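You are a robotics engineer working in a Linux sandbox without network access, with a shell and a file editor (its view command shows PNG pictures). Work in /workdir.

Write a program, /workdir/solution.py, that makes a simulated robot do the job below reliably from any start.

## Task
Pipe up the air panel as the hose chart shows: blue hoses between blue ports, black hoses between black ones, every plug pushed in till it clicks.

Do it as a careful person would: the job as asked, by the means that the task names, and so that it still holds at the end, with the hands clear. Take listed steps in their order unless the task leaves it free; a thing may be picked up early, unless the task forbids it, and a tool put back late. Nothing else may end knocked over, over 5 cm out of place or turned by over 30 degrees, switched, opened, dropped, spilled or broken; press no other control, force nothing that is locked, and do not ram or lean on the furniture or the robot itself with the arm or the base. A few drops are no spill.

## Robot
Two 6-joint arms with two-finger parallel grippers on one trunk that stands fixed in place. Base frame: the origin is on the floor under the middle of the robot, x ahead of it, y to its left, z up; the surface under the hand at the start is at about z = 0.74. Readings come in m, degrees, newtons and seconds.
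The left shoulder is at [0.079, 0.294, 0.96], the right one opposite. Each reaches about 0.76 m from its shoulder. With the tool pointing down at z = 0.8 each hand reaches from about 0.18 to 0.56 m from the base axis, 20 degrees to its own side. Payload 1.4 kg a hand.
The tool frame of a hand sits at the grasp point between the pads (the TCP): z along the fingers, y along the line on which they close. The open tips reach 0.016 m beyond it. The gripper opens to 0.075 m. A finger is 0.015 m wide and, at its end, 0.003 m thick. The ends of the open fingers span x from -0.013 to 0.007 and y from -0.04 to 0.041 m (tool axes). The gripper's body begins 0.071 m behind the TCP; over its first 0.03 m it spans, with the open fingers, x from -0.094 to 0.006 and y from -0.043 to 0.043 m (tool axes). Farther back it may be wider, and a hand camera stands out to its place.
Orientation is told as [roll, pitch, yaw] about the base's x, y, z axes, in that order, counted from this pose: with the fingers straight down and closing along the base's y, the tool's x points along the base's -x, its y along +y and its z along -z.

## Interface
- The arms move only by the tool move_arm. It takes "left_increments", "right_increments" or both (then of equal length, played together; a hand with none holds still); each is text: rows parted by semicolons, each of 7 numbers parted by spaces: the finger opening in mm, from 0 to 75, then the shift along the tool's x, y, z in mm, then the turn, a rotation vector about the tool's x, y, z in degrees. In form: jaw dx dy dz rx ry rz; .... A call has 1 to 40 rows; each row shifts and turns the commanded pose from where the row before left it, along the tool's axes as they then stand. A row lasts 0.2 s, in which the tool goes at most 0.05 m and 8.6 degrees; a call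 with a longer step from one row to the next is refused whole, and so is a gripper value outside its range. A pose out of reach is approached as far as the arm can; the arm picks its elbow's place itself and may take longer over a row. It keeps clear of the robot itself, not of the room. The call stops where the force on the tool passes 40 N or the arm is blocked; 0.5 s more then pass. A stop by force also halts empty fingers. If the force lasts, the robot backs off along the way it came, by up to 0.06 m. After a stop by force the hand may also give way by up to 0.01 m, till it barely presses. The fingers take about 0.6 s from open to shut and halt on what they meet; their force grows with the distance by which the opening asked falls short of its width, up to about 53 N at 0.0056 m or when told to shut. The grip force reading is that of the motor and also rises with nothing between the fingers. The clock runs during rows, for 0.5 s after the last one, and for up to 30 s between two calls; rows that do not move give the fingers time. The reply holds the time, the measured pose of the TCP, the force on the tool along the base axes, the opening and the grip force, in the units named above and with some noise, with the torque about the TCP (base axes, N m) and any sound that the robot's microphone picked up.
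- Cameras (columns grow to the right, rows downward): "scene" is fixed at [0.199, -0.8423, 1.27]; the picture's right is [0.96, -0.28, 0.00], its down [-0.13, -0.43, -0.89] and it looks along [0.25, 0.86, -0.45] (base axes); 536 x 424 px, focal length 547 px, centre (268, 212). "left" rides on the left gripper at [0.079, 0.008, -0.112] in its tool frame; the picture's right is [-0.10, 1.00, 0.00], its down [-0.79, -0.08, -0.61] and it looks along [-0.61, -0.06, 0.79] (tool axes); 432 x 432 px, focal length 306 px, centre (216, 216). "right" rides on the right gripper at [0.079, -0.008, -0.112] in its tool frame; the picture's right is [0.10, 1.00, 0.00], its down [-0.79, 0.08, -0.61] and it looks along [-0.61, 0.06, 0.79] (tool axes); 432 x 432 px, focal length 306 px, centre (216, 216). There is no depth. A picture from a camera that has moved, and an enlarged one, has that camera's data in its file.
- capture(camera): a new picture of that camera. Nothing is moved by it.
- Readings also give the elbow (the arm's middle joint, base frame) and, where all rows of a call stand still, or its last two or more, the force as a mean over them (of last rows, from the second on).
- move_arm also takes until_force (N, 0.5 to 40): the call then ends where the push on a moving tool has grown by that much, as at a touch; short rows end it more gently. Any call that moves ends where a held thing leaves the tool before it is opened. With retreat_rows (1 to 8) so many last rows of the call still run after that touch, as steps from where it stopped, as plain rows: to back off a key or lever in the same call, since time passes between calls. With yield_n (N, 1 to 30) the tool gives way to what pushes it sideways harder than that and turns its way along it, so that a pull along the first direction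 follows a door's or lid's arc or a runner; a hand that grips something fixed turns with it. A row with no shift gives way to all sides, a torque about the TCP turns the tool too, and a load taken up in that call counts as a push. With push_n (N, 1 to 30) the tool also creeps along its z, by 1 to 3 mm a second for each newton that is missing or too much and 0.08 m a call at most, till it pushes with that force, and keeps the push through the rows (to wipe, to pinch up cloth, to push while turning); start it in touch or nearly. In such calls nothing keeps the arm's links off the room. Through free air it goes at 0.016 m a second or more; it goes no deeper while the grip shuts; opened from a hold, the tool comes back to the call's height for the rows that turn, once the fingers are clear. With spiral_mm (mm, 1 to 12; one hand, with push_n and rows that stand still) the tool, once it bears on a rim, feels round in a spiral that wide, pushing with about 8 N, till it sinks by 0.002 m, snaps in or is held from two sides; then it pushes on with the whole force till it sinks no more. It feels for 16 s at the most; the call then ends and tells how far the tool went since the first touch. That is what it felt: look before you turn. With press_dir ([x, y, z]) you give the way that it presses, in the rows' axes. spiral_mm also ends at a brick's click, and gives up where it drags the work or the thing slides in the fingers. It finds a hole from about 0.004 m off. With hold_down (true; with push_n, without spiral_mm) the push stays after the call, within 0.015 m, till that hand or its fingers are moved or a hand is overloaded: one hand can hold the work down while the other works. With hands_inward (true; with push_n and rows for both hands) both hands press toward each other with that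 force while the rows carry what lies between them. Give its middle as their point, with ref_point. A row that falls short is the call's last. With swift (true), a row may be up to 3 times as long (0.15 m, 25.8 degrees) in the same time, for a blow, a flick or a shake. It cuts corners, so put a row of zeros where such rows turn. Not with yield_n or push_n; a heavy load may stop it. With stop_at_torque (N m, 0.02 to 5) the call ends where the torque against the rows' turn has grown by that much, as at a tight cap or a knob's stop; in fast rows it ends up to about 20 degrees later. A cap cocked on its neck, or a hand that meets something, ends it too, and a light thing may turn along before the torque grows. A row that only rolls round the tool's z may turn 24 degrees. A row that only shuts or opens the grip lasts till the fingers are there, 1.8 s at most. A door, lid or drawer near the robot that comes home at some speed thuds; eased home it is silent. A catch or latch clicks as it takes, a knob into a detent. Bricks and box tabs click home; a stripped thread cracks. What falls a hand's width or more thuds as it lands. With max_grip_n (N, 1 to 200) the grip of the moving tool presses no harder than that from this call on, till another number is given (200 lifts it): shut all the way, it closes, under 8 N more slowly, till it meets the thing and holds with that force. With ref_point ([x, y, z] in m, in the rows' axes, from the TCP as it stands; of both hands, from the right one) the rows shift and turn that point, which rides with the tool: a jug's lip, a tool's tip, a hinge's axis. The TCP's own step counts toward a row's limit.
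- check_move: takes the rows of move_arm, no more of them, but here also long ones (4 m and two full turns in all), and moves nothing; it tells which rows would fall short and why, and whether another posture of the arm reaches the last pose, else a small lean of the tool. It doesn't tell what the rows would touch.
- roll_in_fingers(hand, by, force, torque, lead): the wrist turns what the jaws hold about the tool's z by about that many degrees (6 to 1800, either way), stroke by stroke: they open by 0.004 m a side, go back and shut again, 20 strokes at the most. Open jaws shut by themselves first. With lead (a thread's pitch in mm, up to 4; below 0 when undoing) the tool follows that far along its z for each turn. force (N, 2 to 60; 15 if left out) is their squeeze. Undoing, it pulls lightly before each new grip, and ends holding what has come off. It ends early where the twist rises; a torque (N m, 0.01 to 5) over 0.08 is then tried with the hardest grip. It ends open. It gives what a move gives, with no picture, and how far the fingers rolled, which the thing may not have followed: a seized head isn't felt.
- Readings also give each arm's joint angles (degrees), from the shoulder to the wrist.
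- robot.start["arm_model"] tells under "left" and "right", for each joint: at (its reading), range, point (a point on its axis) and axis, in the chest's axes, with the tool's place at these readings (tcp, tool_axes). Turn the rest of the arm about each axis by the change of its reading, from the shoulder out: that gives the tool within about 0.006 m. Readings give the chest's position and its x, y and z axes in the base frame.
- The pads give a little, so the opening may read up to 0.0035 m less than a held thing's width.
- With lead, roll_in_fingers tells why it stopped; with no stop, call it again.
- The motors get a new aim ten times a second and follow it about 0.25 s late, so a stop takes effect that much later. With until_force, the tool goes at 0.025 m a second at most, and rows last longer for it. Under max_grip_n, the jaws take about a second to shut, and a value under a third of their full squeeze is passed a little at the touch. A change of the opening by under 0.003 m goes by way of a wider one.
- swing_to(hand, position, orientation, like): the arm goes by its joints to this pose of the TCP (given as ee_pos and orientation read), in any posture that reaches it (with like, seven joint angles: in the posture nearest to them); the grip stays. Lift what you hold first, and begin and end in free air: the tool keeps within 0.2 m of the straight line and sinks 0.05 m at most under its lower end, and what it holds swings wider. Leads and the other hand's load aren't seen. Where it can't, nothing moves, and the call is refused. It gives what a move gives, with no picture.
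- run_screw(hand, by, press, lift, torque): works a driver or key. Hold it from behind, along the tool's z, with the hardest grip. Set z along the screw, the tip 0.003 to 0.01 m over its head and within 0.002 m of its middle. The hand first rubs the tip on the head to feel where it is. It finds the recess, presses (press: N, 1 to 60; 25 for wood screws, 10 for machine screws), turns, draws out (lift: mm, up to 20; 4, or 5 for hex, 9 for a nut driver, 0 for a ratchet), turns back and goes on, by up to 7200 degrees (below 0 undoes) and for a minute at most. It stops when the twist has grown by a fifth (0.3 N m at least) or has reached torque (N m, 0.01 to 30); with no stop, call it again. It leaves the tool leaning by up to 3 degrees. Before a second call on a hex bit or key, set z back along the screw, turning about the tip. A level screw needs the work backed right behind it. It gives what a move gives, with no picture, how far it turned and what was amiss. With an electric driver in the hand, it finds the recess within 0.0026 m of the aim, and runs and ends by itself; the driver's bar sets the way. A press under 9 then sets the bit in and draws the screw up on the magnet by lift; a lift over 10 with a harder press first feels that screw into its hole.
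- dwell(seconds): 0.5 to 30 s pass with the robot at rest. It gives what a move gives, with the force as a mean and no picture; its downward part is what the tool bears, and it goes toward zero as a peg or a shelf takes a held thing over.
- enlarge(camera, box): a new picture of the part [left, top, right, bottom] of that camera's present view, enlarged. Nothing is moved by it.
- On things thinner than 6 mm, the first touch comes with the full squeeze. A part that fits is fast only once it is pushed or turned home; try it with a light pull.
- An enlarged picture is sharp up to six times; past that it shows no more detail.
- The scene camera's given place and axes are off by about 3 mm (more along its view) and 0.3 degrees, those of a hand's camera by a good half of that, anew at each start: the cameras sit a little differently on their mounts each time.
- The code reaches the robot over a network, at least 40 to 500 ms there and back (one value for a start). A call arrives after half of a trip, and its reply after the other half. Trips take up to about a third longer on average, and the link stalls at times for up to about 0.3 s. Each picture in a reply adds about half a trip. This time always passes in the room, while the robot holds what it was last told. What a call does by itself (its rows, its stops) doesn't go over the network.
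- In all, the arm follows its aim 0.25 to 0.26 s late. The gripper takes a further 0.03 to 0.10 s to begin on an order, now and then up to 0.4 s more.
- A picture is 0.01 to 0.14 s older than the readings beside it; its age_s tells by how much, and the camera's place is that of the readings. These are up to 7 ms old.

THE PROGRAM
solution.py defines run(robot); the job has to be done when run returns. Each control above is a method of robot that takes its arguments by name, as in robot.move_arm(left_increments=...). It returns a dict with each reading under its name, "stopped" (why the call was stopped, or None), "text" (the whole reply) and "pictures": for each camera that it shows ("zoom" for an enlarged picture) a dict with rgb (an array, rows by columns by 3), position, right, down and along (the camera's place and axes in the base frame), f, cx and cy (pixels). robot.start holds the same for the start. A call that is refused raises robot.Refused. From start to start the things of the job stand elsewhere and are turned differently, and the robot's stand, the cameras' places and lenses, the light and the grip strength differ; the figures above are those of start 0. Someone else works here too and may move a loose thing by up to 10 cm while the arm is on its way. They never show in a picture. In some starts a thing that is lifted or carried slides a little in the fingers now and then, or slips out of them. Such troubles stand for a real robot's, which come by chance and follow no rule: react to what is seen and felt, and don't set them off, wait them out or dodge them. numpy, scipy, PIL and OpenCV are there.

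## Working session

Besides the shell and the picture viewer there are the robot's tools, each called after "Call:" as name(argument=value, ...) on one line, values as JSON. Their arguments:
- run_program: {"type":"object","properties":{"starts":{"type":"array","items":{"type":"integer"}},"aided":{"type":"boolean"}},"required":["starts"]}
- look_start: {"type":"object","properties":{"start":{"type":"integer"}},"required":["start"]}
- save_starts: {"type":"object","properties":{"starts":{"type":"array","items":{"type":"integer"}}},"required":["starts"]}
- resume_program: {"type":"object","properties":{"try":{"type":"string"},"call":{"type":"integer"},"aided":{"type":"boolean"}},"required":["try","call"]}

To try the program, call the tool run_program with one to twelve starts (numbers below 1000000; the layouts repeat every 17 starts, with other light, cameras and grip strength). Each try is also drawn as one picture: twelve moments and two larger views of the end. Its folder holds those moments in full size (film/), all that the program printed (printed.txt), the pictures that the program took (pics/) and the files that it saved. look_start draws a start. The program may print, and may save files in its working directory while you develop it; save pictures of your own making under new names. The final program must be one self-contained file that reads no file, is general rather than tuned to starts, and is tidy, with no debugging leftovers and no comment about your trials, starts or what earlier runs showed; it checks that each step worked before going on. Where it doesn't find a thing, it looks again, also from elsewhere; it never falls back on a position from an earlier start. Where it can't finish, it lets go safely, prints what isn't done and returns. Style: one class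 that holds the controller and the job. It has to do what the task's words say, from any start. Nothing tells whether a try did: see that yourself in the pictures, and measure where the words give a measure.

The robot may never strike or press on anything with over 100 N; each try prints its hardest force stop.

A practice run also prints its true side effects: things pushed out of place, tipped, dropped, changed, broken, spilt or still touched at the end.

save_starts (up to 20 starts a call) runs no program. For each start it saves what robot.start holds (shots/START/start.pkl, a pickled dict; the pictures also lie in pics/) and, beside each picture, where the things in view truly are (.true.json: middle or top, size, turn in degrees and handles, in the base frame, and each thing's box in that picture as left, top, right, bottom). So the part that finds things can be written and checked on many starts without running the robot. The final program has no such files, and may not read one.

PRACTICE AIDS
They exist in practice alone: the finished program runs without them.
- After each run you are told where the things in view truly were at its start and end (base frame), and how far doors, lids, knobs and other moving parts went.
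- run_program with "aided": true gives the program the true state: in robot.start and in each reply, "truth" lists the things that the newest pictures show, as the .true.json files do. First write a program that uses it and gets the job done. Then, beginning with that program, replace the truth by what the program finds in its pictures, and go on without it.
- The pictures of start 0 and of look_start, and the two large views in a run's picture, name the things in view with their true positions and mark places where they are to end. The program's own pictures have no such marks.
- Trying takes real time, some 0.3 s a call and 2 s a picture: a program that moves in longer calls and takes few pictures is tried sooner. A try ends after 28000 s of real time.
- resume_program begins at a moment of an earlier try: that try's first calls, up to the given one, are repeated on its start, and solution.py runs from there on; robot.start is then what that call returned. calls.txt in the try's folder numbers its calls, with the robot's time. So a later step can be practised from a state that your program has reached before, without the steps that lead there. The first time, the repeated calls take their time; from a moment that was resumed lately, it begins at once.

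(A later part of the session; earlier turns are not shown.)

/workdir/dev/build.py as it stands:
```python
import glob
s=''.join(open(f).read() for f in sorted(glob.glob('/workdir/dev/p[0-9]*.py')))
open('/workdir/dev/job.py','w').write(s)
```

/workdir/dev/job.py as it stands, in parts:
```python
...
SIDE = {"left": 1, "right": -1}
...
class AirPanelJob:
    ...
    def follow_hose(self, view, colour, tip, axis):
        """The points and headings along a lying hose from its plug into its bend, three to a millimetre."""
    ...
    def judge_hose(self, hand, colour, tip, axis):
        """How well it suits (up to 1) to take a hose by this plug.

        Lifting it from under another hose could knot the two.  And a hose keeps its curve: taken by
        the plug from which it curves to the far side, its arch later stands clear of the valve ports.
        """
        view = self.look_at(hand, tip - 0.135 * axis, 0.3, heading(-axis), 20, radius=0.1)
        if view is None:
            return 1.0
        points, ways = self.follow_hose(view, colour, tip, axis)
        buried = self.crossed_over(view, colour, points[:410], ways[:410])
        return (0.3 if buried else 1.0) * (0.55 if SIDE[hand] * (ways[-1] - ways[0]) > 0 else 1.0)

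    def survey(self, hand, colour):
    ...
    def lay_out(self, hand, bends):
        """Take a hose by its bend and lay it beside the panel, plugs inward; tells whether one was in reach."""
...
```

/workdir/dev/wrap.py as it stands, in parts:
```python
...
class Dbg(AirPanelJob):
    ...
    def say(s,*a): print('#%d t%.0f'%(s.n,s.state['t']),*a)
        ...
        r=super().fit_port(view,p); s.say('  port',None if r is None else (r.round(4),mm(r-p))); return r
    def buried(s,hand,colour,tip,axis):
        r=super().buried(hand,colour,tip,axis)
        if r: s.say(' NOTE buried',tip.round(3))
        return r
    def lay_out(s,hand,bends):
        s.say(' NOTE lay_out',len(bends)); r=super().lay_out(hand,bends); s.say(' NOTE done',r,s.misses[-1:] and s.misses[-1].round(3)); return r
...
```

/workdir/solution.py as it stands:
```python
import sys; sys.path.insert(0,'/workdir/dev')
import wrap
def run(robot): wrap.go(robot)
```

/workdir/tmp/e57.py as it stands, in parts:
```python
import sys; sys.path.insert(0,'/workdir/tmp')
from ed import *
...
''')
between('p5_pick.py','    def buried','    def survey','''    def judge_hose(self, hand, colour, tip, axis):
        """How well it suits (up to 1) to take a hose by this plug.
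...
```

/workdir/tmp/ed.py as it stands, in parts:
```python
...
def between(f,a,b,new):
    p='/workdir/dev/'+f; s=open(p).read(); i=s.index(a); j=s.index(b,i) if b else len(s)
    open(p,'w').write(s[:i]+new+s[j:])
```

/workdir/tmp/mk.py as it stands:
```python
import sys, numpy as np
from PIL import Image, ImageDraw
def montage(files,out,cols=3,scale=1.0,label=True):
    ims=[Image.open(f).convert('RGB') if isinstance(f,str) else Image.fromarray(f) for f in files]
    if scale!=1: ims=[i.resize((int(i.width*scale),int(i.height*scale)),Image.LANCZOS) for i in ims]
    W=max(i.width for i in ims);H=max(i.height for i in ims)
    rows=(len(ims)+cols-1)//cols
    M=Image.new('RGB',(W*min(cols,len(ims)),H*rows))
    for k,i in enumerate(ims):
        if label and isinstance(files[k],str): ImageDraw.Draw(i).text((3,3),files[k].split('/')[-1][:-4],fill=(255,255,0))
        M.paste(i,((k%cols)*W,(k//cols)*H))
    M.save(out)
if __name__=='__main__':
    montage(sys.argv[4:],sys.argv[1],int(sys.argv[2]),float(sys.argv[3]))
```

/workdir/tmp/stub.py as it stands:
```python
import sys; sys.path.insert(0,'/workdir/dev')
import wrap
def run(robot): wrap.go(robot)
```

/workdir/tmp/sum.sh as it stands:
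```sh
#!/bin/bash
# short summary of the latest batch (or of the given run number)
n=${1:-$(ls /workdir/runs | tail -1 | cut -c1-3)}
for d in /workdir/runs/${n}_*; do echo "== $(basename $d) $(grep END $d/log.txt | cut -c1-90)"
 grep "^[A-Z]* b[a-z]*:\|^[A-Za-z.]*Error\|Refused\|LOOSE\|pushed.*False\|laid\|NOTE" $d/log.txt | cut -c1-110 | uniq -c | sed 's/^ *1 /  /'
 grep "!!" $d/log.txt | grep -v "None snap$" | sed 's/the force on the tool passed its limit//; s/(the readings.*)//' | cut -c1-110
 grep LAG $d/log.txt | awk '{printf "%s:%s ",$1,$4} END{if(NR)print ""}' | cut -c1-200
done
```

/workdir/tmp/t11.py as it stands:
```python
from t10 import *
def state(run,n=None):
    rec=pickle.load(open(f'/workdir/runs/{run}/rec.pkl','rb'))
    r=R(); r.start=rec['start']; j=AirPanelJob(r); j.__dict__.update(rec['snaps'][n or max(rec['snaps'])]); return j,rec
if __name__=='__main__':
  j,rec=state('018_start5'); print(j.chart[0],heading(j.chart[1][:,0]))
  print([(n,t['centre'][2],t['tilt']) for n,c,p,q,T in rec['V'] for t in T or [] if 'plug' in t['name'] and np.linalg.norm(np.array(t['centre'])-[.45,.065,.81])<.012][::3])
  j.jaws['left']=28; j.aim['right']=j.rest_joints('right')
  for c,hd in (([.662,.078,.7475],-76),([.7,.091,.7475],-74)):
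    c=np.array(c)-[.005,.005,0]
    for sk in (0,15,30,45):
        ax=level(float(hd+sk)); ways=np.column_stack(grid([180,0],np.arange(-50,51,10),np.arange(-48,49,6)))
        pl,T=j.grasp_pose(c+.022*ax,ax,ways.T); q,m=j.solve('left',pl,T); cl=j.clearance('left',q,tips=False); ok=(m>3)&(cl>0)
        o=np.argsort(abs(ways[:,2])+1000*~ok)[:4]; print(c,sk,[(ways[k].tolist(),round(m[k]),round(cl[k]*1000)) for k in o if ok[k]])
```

```bash
cd /workdir && cat > tmp/e58.py <<'E'
import sys; sys.path.insert(0,'/workdir/tmp'); from ed import *
between('wrap.py',"    def buried(s,hand","    def lay_out(s,hand",'''    def follow_hose(s,*a):
        r=super().follow_hose(*a); s.trace=(len(r[1])//9,round(r[1][-1]-r[1][0])); return r
    def judge_hose(s,hand,colour,tip,axis):
        s.trace=None; r=super().judge_hose(hand,colour,tip,axis)
        s.say(' JUDGE',hand,tip.round(3),'%.2f'%r,s.trace)
        return r
''')
sub('p5_pick.py','''        return (0.3 if buried else 1.0) * (0.55 if SIDE[hand] * (ways[-1] - ways[0]) > 0 else 1.0)
''','''        return (0.3 if buried else 1.0) * np.interp(SIDE[hand] * (ways[-1] - ways[0]), [-15, 15], [1, 0.55])
''','''        if view is None:
            return 1.0
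        points, ways = self.follow''','''        if view is None:
            return 0.8
        points, ways = self.follow''')
E
python3 tmp/e58.py && python3 dev/build.py && cp tmp/stub.py solution.py && wc -l dev/job.py && python3 -c "import sys; sys.path.insert(0,'dev'); import wrap"
```

```text
1464 dev/job.py
```

Call:
run_program(starts=[175,193,186,170,180,182], aided=true)

```text
start 175: the program ran to its end; ended at 995 s after 537 calls; force stops 0; side effects: none; picture: runs/033_start175/film.png
truly, at the start (base frame, m): blue air hose middle [0.312, 0.273, 0.743]; blue hose plug middle [0.32, 0.162, 0.746], turned -169.0 degrees; blue hose plug middle [0.359, 0.172, 0.746], turned -167.0 degrees; black air hose middle [0.326, -0.268, 0.743]; black hose plug middle [0.308, -0.158, 0.746], turned 0.0 degrees; black hose plug middle [0.348, -0.159, 0.746], turned 3.0 degrees; blue air hose middle [0.418, 0.308, 0.743]; blue hose plug middle [0.434, 0.198, 0.746], turned -165.0 degrees; blue hose plug middle [0.472, 0.211, 0.746], turned -163.0 degrees; black air hose middle [0.466, -0.344, 0.743]; black hose plug middle [0.475, -0.233, 0.746], turned -13.0 degrees; black hose plug middle [0.514, -0.243, 0.746], turned -11.0 degrees; blue air hose middle [0.646, 0.188, 0.743]; blue hose plug middle [0.662, 0.078, 0.746], turned -166.0 degrees; blue hose plug middle [0.7, 0.091, 0.746], turned -164.0 degrees; black air hose middle [0.601, -0.344, 0.743]
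truly, at the end (base frame, m): blue air hose middle [0.527, 0.034, 0.89]; blue hose plug middle [0.45, 0.065, 0.807], turned 133.0 degrees; blue hose plug middle [0.53, -0.02, 0.807], turned 171.0 degrees; black air hose middle [0.525, -0.011, 0.896]; black hose plug middle [0.45, -0.105, 0.807], turned 43.0 degrees; black hose plug middle [0.575, 0.085, 0.807], turned -24.0 degrees; blue air hose middle [0.521, -0.056, 0.903]; blue hose plug middle [0.45, -0.003, 0.807], turned 174.0 degrees; blue hose plug middle [0.53, -0.125, 0.807], turned -177.0 degrees; black air hose middle [0.544, 0.065, 0.84]; black hose plug middle [0.575, -0.019, 0.807], turned 59.0 degrees; black hose plug middle [0.45, 0.031, 0.807], turned -12.0 degrees; blue air hose middle [0.506, -0.003, 0.905]; blue hose plug middle [0.53, 0.085, 0.807], turned 141.0 degrees; blue hose plug middle [0.45, -0.071, 0.808], turned 154.0 degrees; black air hose middle [0.542, -0.043, 0.889]

start 193: the program ran to its end; ended at 1181 s after 713 calls; force stops 0; side effects: none; picture: runs/033_start193/film.png
truly, at the start (base frame, m): blue air hose middle [0.362, 0.3, 0.745]; blue hose plug middle [0.287, 0.219, 0.746], turned -32.0 degrees; blue hose plug middle [0.319, 0.198, 0.746], turned -33.0 degrees; black air hose middle [0.321, -0.376, 0.744]; black hose plug middle [0.23, -0.303, 0.746], turned 41.0 degrees; black hose plug middle [0.3, -0.264, 0.747], turned 13.0 degrees; blue air hose middle [0.372, 0.299, 0.745]; blue hose plug middle [0.386, 0.188, 0.747], turned -155.0 degrees; blue hose plug middle [0.417, 0.2, 0.746], turned -165.0 degrees; black air hose middle [0.329, -0.338, 0.744]; black hose plug middle [0.345, -0.226, 0.746], turned 163.0 degrees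; black hose plug middle [0.383, -0.243, 0.746], turned 161.0 degrees; blue air hose middle [0.505, 0.284, 0.743]; blue hose plug middle [0.475, 0.178, 0.746], turned 170.0 degrees; blue hose plug middle [0.514, 0.174, 0.746], turned 172.0 degrees; black air hose middle [0.559, -0.361, 0.743]
truly, at the end (base frame, m): blue air hose middle [0.436, 0.016, 0.885]; blue hose plug middle [0.35, 0.065, 0.807], turned 151.0 degrees; blue hose plug middle [0.43, -0.02, 0.807], turned 132.0 degrees; black air hose middle [0.389, -0.114, 0.815]; black hose plug middle [0.35, -0.037, 0.807], turned -36.0 degrees; black hose plug middle [0.475, -0.125, 0.807], turned 43.0 degrees; blue air hose middle [0.361, 0.015, 0.854]; blue hose plug middle [0.43, 0.085, 0.807], turned -43.0 degrees; blue hose plug middle [0.35, -0.071, 0.807], turned -21.0 degrees; black air hose middle [0.437, -0.013, 0.888]; black hose plug middle [0.351, -0.104, 0.808], turned 65.0 degrees; black hose plug middle [0.475, 0.085, 0.808], turned -3.0 degrees; blue air hose middle [0.429, -0.054, 0.895]; blue hose plug middle [0.349, -0.003, 0.808], turned 159.0 degrees; blue hose plug middle [0.43, -0.125, 0.807], turned 176.0 degrees; black air hose middle [0.445, 0.067, 0.849]

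start 186: the program ran to its end; ended at 887 s after 493 calls; force stops 0; side effects: none; picture: runs/033_start186/film.png
truly, at the start (base frame, m): blue air hose middle [0.223, 0.271, 0.743]; blue hose plug middle [0.252, 0.164, 0.746], turned -159.0 degrees; blue hose plug middle [0.288, 0.182, 0.746], turned -157.0 degrees; black air hose middle [0.29, -0.417, 0.743]; black hose plug middle [0.271, -0.308, 0.746], turned 1.0 degrees; black hose plug middle [0.311, -0.308, 0.746], turned 3.0 degrees; blue air hose middle [0.343, 0.266, 0.743]; blue hose plug middle [0.369, 0.158, 0.746], turned -161.0 degrees; blue hose plug middle [0.406, 0.174, 0.746], turned -158.0 degrees; black air hose middle [0.361, -0.419, 0.743]; black hose plug middle [0.347, -0.309, 0.746], turned 5.0 degrees; black hose plug middle [0.387, -0.311, 0.746], turned -3.0 degrees; blue air hose middle [0.482, 0.258, 0.743]; blue hose plug middle [0.482, 0.147, 0.746], turned -174.0 degrees; blue hose plug middle [0.522, 0.154, 0.746], turned -172.0 degrees; black air hose middle [0.432, -0.396, 0.743]
truly, at the end (base frame, m): blue air hose middle [0.396, -0.05, 0.908]; blue hose plug middle [0.43, 0.035, 0.807], turned 136.0 degrees; blue hose plug middle [0.35, -0.121, 0.807], turned 141.0 degrees; black air hose middle [0.438, -0.096, 0.896]; black hose plug middle [0.475, -0.175, 0.807], turned 48.0 degrees; black hose plug middle [0.35, -0.087, 0.807], turned 46.0 degrees; blue air hose middle [0.416, -0.107, 0.903]; blue hose plug middle [0.35, -0.053, 0.807], turned 159.0 degrees; blue hose plug middle [0.43, -0.175, 0.808], turned 150.0 degrees; black air hose middle [0.44, 0.021, 0.847]; black hose plug middle [0.475, -0.069, 0.808], turned 50.0 degrees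; black hose plug middle [0.35, -0.019, 0.808], turned 60.0 degrees; blue air hose middle [0.419, -0.023, 0.898]; blue hose plug middle [0.35, 0.015, 0.807], turned 125.0 degrees; blue hose plug middle [0.43, -0.07, 0.807], turned 147.0 degrees; black air hose middle [0.424, -0.054, 0.896]

start 170: the program ran to its end; ended at 939 s after 528 calls; force stops 0; side effects: none; picture: runs/033_start170/film.png
truly, at the start (base frame, m): blue air hose middle [0.416, 0.358, 0.744]; blue hose plug middle [0.385, 0.253, 0.746], turned -6.0 degrees; blue hose plug middle [0.423, 0.247, 0.746], turned -3.0 degrees; black air hose middle [0.295, -0.293, 0.742]; black hose plug middle [0.316, -0.184, 0.746], turned -22.0 degrees; black hose plug middle [0.353, -0.199, 0.746], turned -22.0 degrees; blue air hose middle [0.448, 0.381, 0.744]; blue hose plug middle [0.467, 0.271, 0.747], turned 9.0 degrees; blue hose plug middle [0.505, 0.286, 0.746], turned 22.0 degrees; black air hose middle [0.466, -0.336, 0.743]; black hose plug middle [0.46, -0.226, 0.746], turned -6.0 degrees; black hose plug middle [0.5, -0.231, 0.746], turned -4.0 degrees; blue air hose middle [0.669, 0.365, 0.743]; blue hose plug middle [0.592, 0.285, 0.746], turned 142.0 degrees; blue hose plug middle [0.625, 0.263, 0.746], turned 144.0 degrees; black air hose middle [0.634, -0.319, 0.743]
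truly, at the end (base frame, m): blue air hose middle [0.511, 0.077, 0.904]; blue hose plug middle [0.45, 0.115, 0.807], turned 133.0 degrees; blue hose plug middle [0.53, 0.03, 0.807], turned 155.0 degrees; black air hose middle [0.546, 0.005, 0.889]; black hose plug middle [0.575, -0.075, 0.807], turned 63.0 degrees; black hose plug middle [0.45, 0.013, 0.807], turned 8.0 degrees; blue air hose middle [0.521, -0.008, 0.901]; blue hose plug middle [0.45, 0.047, 0.807], turned 173.0 degrees; blue hose plug middle [0.53, -0.075, 0.808], turned 178.0 degrees; black air hose middle [0.539, 0.12, 0.84]; black hose plug middle [0.575, 0.031, 0.808], turned 57.0 degrees; black hose plug middle [0.45, 0.082, 0.808], turned -4.0 degrees; blue air hose middle [0.511, 0.039, 0.899]; blue hose plug middle [0.45, -0.021, 0.808], turned 53.0 degrees; blue hose plug middle [0.53, 0.135, 0.807], turned -54.0 degrees; black air hose middle [0.526, 0.046, 0.898]

start 180: the program ran to its end; ended at 918 s after 484 calls; force stops 0; side effects: none; picture: runs/033_start180/film.png
truly, at the start (base frame, m): blue air hose middle [0.262, 0.357, 0.743]; blue hose plug middle [0.258, 0.247, 0.746], turned -176.0 degrees; blue hose plug middle [0.298, 0.253, 0.746], turned -174.0 degrees; black air hose middle [0.309, -0.287, 0.743]; black hose plug middle [0.286, -0.179, 0.746], turned 3.0 degrees; black hose plug middle [0.326, -0.178, 0.746], turned 5.0 degrees; blue air hose middle [0.413, 0.358, 0.743]; blue hose plug middle [0.38, 0.252, 0.746], turned 168.0 degrees; blue hose plug middle [0.419, 0.247, 0.746], turned 171.0 degrees; black air hose middle [0.425, -0.326, 0.743]; black hose plug middle [0.416, -0.215, 0.746], turned -4.0 degrees; black hose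 plug middle [0.456, -0.219, 0.746], turned -2.0 degrees; blue air hose middle [0.661, 0.31, 0.743]; blue hose plug middle [0.609, 0.213, 0.746], turned 161.0 degrees; blue hose plug middle [0.647, 0.2, 0.746], turned 161.0 degrees; black air hose middle [0.532, -0.339, 0.743]
truly, at the end (base frame, m): blue air hose middle [0.471, -0.01, 0.902]; blue hose plug middle [0.4, 0.047, 0.807], turned 163.0 degrees; blue hose plug middle [0.48, -0.075, 0.807], turned -179.0 degrees; black air hose middle [0.48, 0.036, 0.895]; black hose plug middle [0.4, -0.055, 0.807], turned 44.0 degrees; black hose plug middle [0.524, 0.135, 0.807], turned -4.0 degrees; blue air hose middle [0.474, 0.069, 0.897]; blue hose plug middle [0.4, 0.115, 0.807], turned 125.0 degrees; blue hose plug middle [0.48, 0.03, 0.807], turned 151.0 degrees; black air hose middle [0.496, 0.115, 0.846]; black hose plug middle [0.525, 0.031, 0.807], turned 56.0 degrees; black hose plug middle [0.4, 0.082, 0.808], turned 0.0 degrees; blue air hose middle [0.455, 0.048, 0.906]; blue hose plug middle [0.48, 0.135, 0.807], turned 145.0 degrees; blue hose plug middle [0.4, -0.021, 0.807], turned 135.0 degrees; black air hose middle [0.491, -0.003, 0.896]

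start 182: the program ran to its end; ended at 875 s after 496 calls; force stops 0; side effects: none; picture: runs/033_start182/film.png
truly, at the start (base frame, m): blue air hose middle [0.432, 0.272, 0.743]; blue hose plug middle [0.368, 0.182, 0.746], turned 153.0 degrees; blue hose plug middle [0.405, 0.165, 0.746], turned 155.0 degrees; black air hose middle [0.353, -0.301, 0.744]; black hose plug middle [0.315, -0.198, 0.746], turned 11.0 degrees; black hose plug middle [0.354, -0.191, 0.746], turned -171.0 degrees; blue air hose middle [0.521, 0.294, 0.745]; blue hose plug middle [0.453, 0.209, 0.746], turned -26.0 degrees; blue hose plug middle [0.499, 0.181, 0.747], turned -41.0 degrees; black air hose middle [0.396, -0.373, 0.743]; black hose plug middle [0.363, -0.267, 0.746], turned 8.0 degrees; black hose plug middle [0.403, -0.262, 0.746], turned 11.0 degrees; blue air hose middle [0.528, 0.265, 0.743]; blue hose plug middle [0.551, 0.157, 0.746], turned 26.0 degrees; blue hose plug middle [0.588, 0.172, 0.746], turned 19.0 degrees; black air hose middle [0.598, -0.404, 0.743]
truly, at the end (base frame, m): blue air hose middle [0.513, -0.025, 0.906]; blue hose plug middle [0.45, 0.016, 0.807], turned 125.0 degrees; blue hose plug middle [0.53, -0.07, 0.808], turned 148.0 degrees; black air hose middle [0.535, -0.103, 0.901]; black hose plug middle [0.575, -0.175, 0.807], turned 40.0 degrees; black hose plug middle [0.45, -0.087, 0.807], turned 6.0 degrees; blue air hose middle [0.516, -0.097, 0.902]; blue hose plug middle [0.45, -0.053, 0.807], turned 175.0 degrees; blue hose plug middle [0.53, -0.175, 0.808], turned -173.0 degrees; black air hose middle [0.52, -0.061, 0.897]; black hose plug middle [0.45, -0.155, 0.807], turned 42.0 degrees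; black hose plug middle [0.574, 0.035, 0.807], turned -6.0 degrees; blue air hose middle [0.511, -0.053, 0.904]; blue hose plug middle [0.53, 0.035, 0.807], turned 128.0 degrees; blue hose plug middle [0.45, -0.121, 0.808], turned 140.0 degrees; black air hose middle [0.536, 0.022, 0.84]
```

```bash
cd /workdir && tmp/sum.sh | head -70; grep -h JUDGE runs/033_*/log.txt | awk '{print $4,$(NF-2),$(NF-1),$NF}' | tr '\n' ';' | cut -c1-2500; echo; python3 tmp/t53.py 033 | cut -c1-70
```

```text
== 033_start170 #528 t939 END seated [0, 1, 2, 3, 4, 5, 6, 7, 8, 9, 10, 11]
  #296 t521  pushed left False calls 8 gap [0.6 0.8 7.3] 
  #426 t737  NOTE lay_out 82
  #441 t774  NOTE done True [0.643 0.384 0.742]
== 033_start175 #537 t994 END seated [0, 1, 2, 3, 4, 5, 6, 7, 8, 9, 10, 11]
  #429 t774  NOTE lay_out 143
  STOPPER blue: the left hand caught no hose
  #455 t830  NOTE lay_out 149
  #473 t874  NOTE done True [0.598 0.229 0.742]
== 033_start180 #484 t918 END seated [0, 1, 2, 3, 4, 5, 6, 7, 8, 9, 10, 11]
== 033_start182 #496 t875 END seated [0, 1, 2, 3, 4, 5, 6, 7, 8, 9, 10, 11]
== 033_start186 #493 t887 END seated [0, 1, 2, 3, 4, 5, 6, 7, 8, 9, 10, 11]
== 033_start193 #713 t1180 END seated [0, 1, 2, 3, 4, 5, 6, 7, 8, 9, 10, 11]
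      2 STOPPER black: the right hand holds no plug (opening 0.0 mm)
  #424 t668  NOTE lay_out 243
  #439 t701  NOTE done True [ 0.479 -0.343  0.743]
      2 STOPPER black: the plug isn't where it was
  #499 t817  NOTE lay_out 18
  #512 t848  NOTE done True [ 0.373 -0.347  0.743]
  #621 t1019  NOTE lay_out 114
  #633 t1050  NOTE done True [0.211 0.249 0.743]
#367:20 
right 1.00 (58, 113);left 1.00 (58, -121);right 1.00 (58, 18);left 1.00 (58, -87);right 1.00 (58, 111);left 1.00 (58, -106);left 0.30 (58, -131);left 0.55 (58, 195);right 0.55 (58, -115);right 1.00 (58, 103);left 1.00 (58, -117);right 1.00 (58, 105);left 1.00 (58, -109);right 0.55 (58, -115);right 1.00 (58, 113);left 1.00 (58, -173);right 0.55 (58, -123);right 1.00 (58, 113);left 1.00 (58, -117);right 0.55 (58, -123);right 1.00 (58, 117);left 0.55 (58, 117);left 1.00 (58, -111);right 1.00 (58, 127);left 1.00 (58, -109);right 0.55 (58, -125);right 1.00 (58, 123);left 1.00 (58, -117);right 0.55 (58, -127);right 1.00 (58, 117);left 1.00 (58, -125);right 1.00 (58, 127);left 0.55 (58, 111);left 1.00 (58, -129);right 1.00 (58, 117);left 1.00 (58, -113);right 0.55 (58, -119);right 1.00 (58, 117);left 0.55 (58, 121);left 0.55 (58, 117);left 1.00 (58, -121);right 1.00 (58, 119);left 0.55 (58, 119);left 1.00 (58, -113);right 0.55 (58, -116);right 0.17 (58, -117);right 0.30 (58, 100);right 0.30 (58, 107);right 1.00 (58, 111);left 0.55 (58, 113);left 1.00 (58, -117);right 0.17 (58, -129);right 0.30 (58, 99);right 0.55 (58, -121);right 0.30 (58, 107);left 1.00 (58, -111);right 1.00 (58, 111);right 1.00 (58, 113);right 0.55 (58, -133);right 0.55 (58, -121);right 1.00 (58, 121);right 0.78 (2, 0);right 0.17 (58, -87);right 1.00 (58, 171);right 0.17 (58, -91);right 1.00 (58, 171);right 0.17 (58, -97);right 0.78 (1, 0);right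 0.78 (1, 0);right 0.55 (58, -185);right 1.00 (58, 77);left 1.00 (58, -131);left 0.55 (58, 173);

0 8 180 l side 1.0 lean 1.5 z 11 -> 1.5 z 11 -54 12
0 8 186 l side 1.2 lean 1.7 z 11 -> 0.7 z 11 -54 12
0 8 175 l side 1.3 lean 3.3 z 11 -> 3.3 z 11 -47 12
0 8 182 l side 1.6 lean 0.8 z 11 -> 0.6 z 11 -54 12
0 8 170 l side 2.0 lean 1.9 z 11 -> 1.9 z 11 -47 12
0 8 193 l side 2.1 lean -2.1 z 11 -47 19
1 9 170 r side -1.7 lean 5.2 z 9 -> 5.2 z 9 -47 54
1 9 193 r side -1.7 lean 4.7 z 10 -> 4.7 z 10 -47 47
1 9 180 r side -1.7 lean 5.2 z 9 -> 5.2 z 9 -47 54
1 9 175 r side -1.6 lean 6.4 z 8 -> 6.3 z 8 -47 54
1 9 186 r side -0.4 lean 4.3 z 10 -> 4.3 z 10 -47 54
1 9 182 r side None lean 4.8 z 10 -> 4.8 z 10 -47 54
2 10 175 l side 0.9 lean 3.4 z 11 -> 3.4 z 11 -5 47
2 10 186 l side 1.1 lean 0.5 z 11 -> 0.2 z 11 -26 47
2 10 193 l side 1.1 lean 3.7 z 10 -> 3.7 z 10 -19 47
2 10 180 l side 1.2 lean 2.1 z 11 -> 2.2 z 11 -12 47
2 10 170 l side 2.2 lean 3.0 z 11 -> 3.0 z 11 -5 47
2 10 182 l side 2.4 lean 3.7 z 11 -> 3.7 z 10 -5 47
3 11 170 r side -2.1 lean 4.8 z 10 -> 4.8 z 10 -19 47
3 11 186 r side -2.1 lean 3.1 z 11 -> 3.2 z 11 -26 47
3 11 182 r side -1.8 lean 3.7 z 10 -> 3.7 z 10 -19 47
3 11 193 r side -0.9 lean -1.6 z 10 -> -1.6 z 10 -33 47
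3 11 175 r side None lean 5.1 z 10 -> 5.1 z 10 -19 47
3 11 180 r side None lean 3.7 z 10 -> 3.7 z 10 -19 47
6 4 170 l side -1.5 lean 3.0 z 10 -> 3.0 z 10 -47 5
6 4 193 l side -1.2 lean -1.6 z 6 -> -1.6 z 6 -47 19
6 4 186 l side 1.1 lean 1.3 z 11 -> 1.3 z 11 -47 12
6 4 175 l side 1.6 lean 2.1 z 11 -> 2.1 z 11 -47 5
6 4 180 l side 1.8 lean 1.9 z 11 -> 1.9 z 11 -47 5
6 4 182 l side 2.8 lean 3.2 z 11 -> 3.2 z 11 -47 -2
7 5 193 r side -2.4 lean 3.4 z 9 -> 3.4 z 9 -47 47
7 5 175 r side -1.8 lean 1.3 z 10 -> 4.5 z 9 -47 47
7 5 180 r side -1.6 lean 1.8 z 10 -> 1.8 z 10 -47 47
7 5 182 r side -1.4 lean 1.4 z 10 -> 1.4 z 10 -47 47
7 5 170 r side None lean 5.0 z 9 -> 0.4 z 10 -47 47
7 5 186 r side None lean 4.6 z 10 -> 0.5 z 10 -47 47
```

View /workdir/runs/033_start193/film.png

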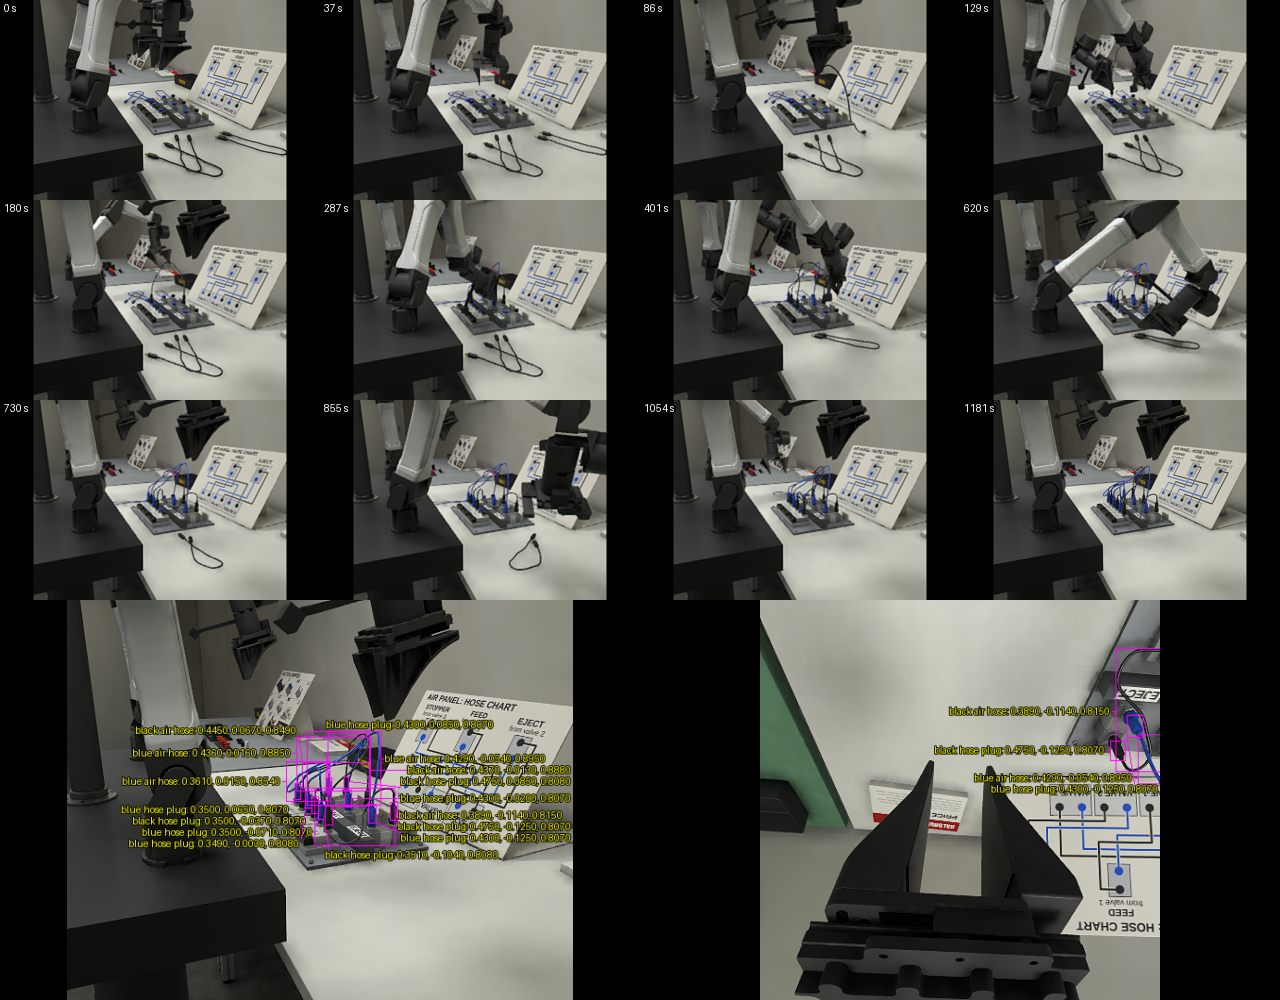

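```bash
cd /workdir && cat tmp/lg.sh; cat tmp/w.py; tmp/lg.sh 033_start193 340 530 | cut -c1-150 | head -90; ls runs/033_start193 runs/033_start193/film
```

```text
#!/bin/bash
# lg.sh run a b [calls]: log lines between two call numbers
f=$(ls -d /workdir/runs/$1*| head -1)
if [ -n "$4" ]; then awk -v a=$2 -v b=$3 '$1>=a && $1<=b && $3=="move_arm"' $f/calls.log | sed 's/move_arm //; s/  */ /g' | cut -c1-170
else awk -v a=$2 -v b=$3 -F'[# ]' '/^#/{n=$2} n>=a && n<=b' $f/log.txt | sed 's/array//g; s/  */ /g' | cut -c1-150; fi
import sys,pickle,glob; sys.path.insert(0,'/workdir/tmp')
from mk import montage
import numpy as np, cv2
ims=[]; A=sys.argv[1:]
while A:
    run,a,b=A[:3]; A=A[3:]; rec=pickle.load(open(glob.glob(f'/workdir/runs/{run}*')[0]+'/rec.pkl','rb'))
    for n,c,p,q,t in [v for v in rec['V'] if int(a)<=v[0]<=int(b)]:
        im=np.ascontiguousarray(p['rgb'][::-1,::-1] if c!='scene' else p['rgb']).copy(); im=cv2.resize(im,(300,300),interpolation=cv2.INTER_AREA); cv2.putText(im,f'{run[-3:]} {n} {c[0]}',(4,16),0,.55,(255,255,0),2); ims.append(im)
montage(ims[:16],'/workdir/tmp/a.png',4)
#340 t534 port (([ 0.4201, -0.1214, 0.7969]), ([ 0.4, -1.8, 0.5]))
#340 t534 held right True 4 tip [21.9 0.6 23.9] ang 31.2 side 0.0 out 24.9 off -1.2 c [ 0.42 -0.12 0.837] err [-9.9 4. 0.5] tilt 0/1
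#342 t535 port (([ 0.4202, -0.1217, 0.7963]), ([-0.3, -0.8, -0.4]))
#342 t535 held right True 5 tip [21.9 0.4 24.3] ang 31.1 side 0.0 out 25.1 off -0.8 c [ 0.421 -0.121 0.826] err [-10.2 3.5 0.9] tilt 0/1
#345 t540 !! move_arm None snap
#347 t542 pushed right True calls 5 gap [0.5 0.8 7.7] true miss (ahead,left) [ 0.5 -0.3] tilt 1
#351 t552 STEP (5, 7) held [] seated [0, 1, 2, 3, 8, 9, 10, 11]
#355 t559 JUDGE right [ 0.327 -0.2 0.747] 1.00 (58, 111)
#359 t564 survey right 1.00 [ 0 38 0] c [ 0.345 -0.214 0.747] err [-8.4 5.5 0.4] tilt 90/90 head 140 crowd 0.0 bends 53
#367 t574 LAG 20 ['pick', 'reach', 'glide'] ('right', 'aim', ([-4., 56., 91., 58., 69., 34.]), 'is', ([-4., 56., 92., 61., 65., 33.]))
#368 t575 grip right c [ 0.341 -0.217 0.746] err [-10.5 4.2 0.2] tilt 90/90 w 0.0
STOPPER black: the right hand holds no plug (opening 0.0 mm)
#372 t584 STEP (5, 7) held [] seated [0, 1, 2, 3, 8, 9, 10, 11]
#376 t590 JUDGE right [ 0.328 -0.201 0.747] 1.00 (58, 113)
#380 t594 JUDGE right [ 0.341 -0.193 0.747] 0.55 (58, -133)
#390 t614 survey right 0.50 [ 0 38 0] c [ 0.345 -0.218 0.747] err [-9.6 4.3 1.4] tilt 90/90 head 136 crowd 0.0 bends 228
#400 t628 grip right c [ 0.343 -0.218 0.746] err [-12.4 2.6 0.2] tilt 90/90 w 0.0
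STOPPER black: the right hand holds no plug (opening 0.0 mm)
#404 t637 STEP (5, 7) held [] seated [0, 1, 2, 3, 8, 9, 10, 11]
#408 t643 JUDGE right [ 0.338 -0.191 0.747] 0.55 (58, -121)
#410 t644 JUDGE right [ 0.328 -0.203 0.747] 1.00 (58, 121)
#418 t657 JUDGE right [ 0.515 -0.092 0.747] 0.78 (2, 0)
#424 t668 survey right 0.25 [ 0 38 0] c [ 0.345 -0.217 0.747] err [-10.4 6.3 1.4] tilt 90/90 head 140 crowd 0.0 bends 243
#424 t668 NOTE lay_out 243
#439 t701 NOTE done True [ 0.479 -0.343 0.743]
#439 t701 STEP (5, 7) held [] seated [0, 1, 2, 3, 8, 9, 10, 11]
#443 t707 JUDGE right [ 0.353 -0.193 0.747] 0.17 (58, -87)
#445 t709 JUDGE right [ 0.379 -0.23 0.747] 1.00 (58, 171)
#451 t720 survey right 1.00 [ 0 38 0] c [ 0.382 -0.25 0.747] err [-0.2 2.9 0.4] tilt 90/90 head 100 crowd 0.0 bends 0
STOPPER black: the plug isn't where it was
#456 t730 STEP (5, 7) held [] seated [0, 1, 2, 3, 8, 9, 10, 11]
#460 t736 JUDGE right [ 0.353 -0.193 0.747] 0.17 (58, -91)
#462 t738 JUDGE right [ 0.38 -0.231 0.747] 1.00 (58, 171)
#474 t760 survey right 0.50 [ 0 38 0] c [ 0.381 -0.249 0.747] err [-0.9 3.5 0.4] tilt 90/90 head 100 crowd 0.0 bends 69
STOPPER black: the plug isn't where it was
#479 t775 STEP (5, 7) held [] seated [0, 1, 2, 3, 8, 9, 10, 11]
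#483 t781 JUDGE right [ 0.352 -0.196 0.747] 0.17 (58, -97)
#491 t794 JUDGE right [ 0.38 -0.228 0.747] 0.78 (1, 0)
#495 t803 JUDGE right [ 0.352 -0.286 0.747] 0.78 (1, 0)
#499 t817 survey right 0.26 [-24 31 8] c [ 0.364 -0.268 0.747] err [-17.9 -14.9 0.4] tilt 90/90 head -124 crowd 0.6 bends 18
#499 t817 NOTE lay_out 18
#512 t848 NOTE done True [ 0.373 -0.347 0.743]
#512 t848 STEP (5, 7) held [] seated [0, 1, 2, 3, 8, 9, 10, 11]
#516 t855 JUDGE right [ 0.436 -0.284 0.747] 0.55 (58, -185)
#518 t857 JUDGE right [ 0.469 -0.242 0.747] 1.00 (58, 77)
#520 t859 survey right 0.72 [24 38 0] c [ 0.452 -0.256 0.747] err [-10.8 5.4 0.4] tilt 90/90 head 40 crowd 0.0 bends 0
#529 t872 grip right c [ 0.453 -0.257 0.745] err [-10.9 -2.5 -1.6] tilt 90/91 w 0.0113
runs/033_start193:
calls.log
calls.txt
film
film.png
full.log
log.txt
pics
printed.txt
rec.pkl
solution.py
text.log

runs/033_start193/film:
00_0s.png
01_37s.png
02_86s.png
03_129s.png
04_180s.png
05_287s.png
06_401s.png
07_620s.png
08_730s.png
09_855s.png
10_1054s.png
11_1181s.png
```

```bash
cd /workdir && python3 tmp/w.py 033_start193 360 372 033_start193 390 403 033_start193 443 456 033_start193 474 479; tmp/lg.sh 033_start193 359 370 c;  tmp/lg.sh 033_start193 391 402 c
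```

```text
360 568.3 | r [ 0.356 -0.218 0.8 ] lag [2.8 3.5 2.9] F [-6.3, 1.1, 2.2] w 27.7 
362 569.6 | r [ 0.346 -0.224 0.775] lag [-2.2 3.1 4.3] F [-3.3, 1.0, 2.8] w 27.7 
363 570.6 | r [ 0.349 -0.225 0.774] lag [-4.2 0.6 0.5] F [6.0, -1.2, -4.4] w 27.7 
365 571.7 | r [ 0.349 -0.22 0.77 ] lag [-4.8 5.5 9.3] F [-3.0, -0.2, 7.6] w 27.7 
366 572.7 | r [ 0.348 -0.222 0.769] lag [-5.2 10.3 15.8] F [-3.2, 0.8, 11.7] w 27.7 
367 573.6 | r [ 0.347 -0.223 0.769] lag [-8.5 11. 14.8] F [1.9, -1.5, 6.0] w 27.7 
368 575.4 | r [ 0.345 -0.226 0.769] lag [-10.4 8. 14.6] F [-4.9, -0.4, 7.1] w 0.0 
369 577.3 | r [ 0.352 -0.232 0.795] lag [ 0.2 1.8 -1.5] F [5.0, 0.5, -3.3] w 0.0 
370 578.7 | r [ 0.352 -0.232 0.796] lag [-0. 1.6 -0.6] F [-1.1, 0.0, -0.6] w 27.9 
391 620.3 | r [ 0.351 -0.227 0.801] lag [-2.1 -1.3 3.9] F [-1.0, -1.0, 1.6] w 27.6 
393 621.6 | r [ 0.352 -0.224 0.771] lag [-0.2 -0.5 2.2] F [-2.4, 0.3, 2.6] w 27.6 
394 622.5 | r [ 0.349 -0.224 0.772] lag [-1.9 2.2 0.3] F [6.1, -1.4, -2.5] w 27.6 
395 623.5 | r [ 0.35 -0.226 0.773] lag [-0.5 1.3 -0.6] F [-0.6, 0.0, -1.8] w 27.6 
397 624.6 | r [ 0.351 -0.223 0.769] lag [-1.1 4.5 9.1] F [1.6, -1.4, 7.9] w 28.0 
398 625.6 | r [ 0.351 -0.223 0.769] lag [ 0.3 7.8 14.4] F [0.2, -1.3, 11.3] w 28.0 
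399 626.5 | r [ 0.351 -0.223 0.769] lag [-1.2 10.5 13.2] F [6.2, -2.1, 5.2] w 28.0 
400 628.3 | r [ 0.348 -0.226 0.769] lag [-4.3 7.6 13.2] F [0.7, -1.7, 7.0] w 0.0 
401 630.2 | r [ 0.351 -0.233 0.794] lag [ 2. 1. -4.] F [0.8, 0.2, -3.1] w 0.0 
402 631.6 | r [ 0.351 -0.233 0.795] lag [ 1.9 1.4 -3.1] F [3.2, -1.7, -4.3] w 27.8 
```

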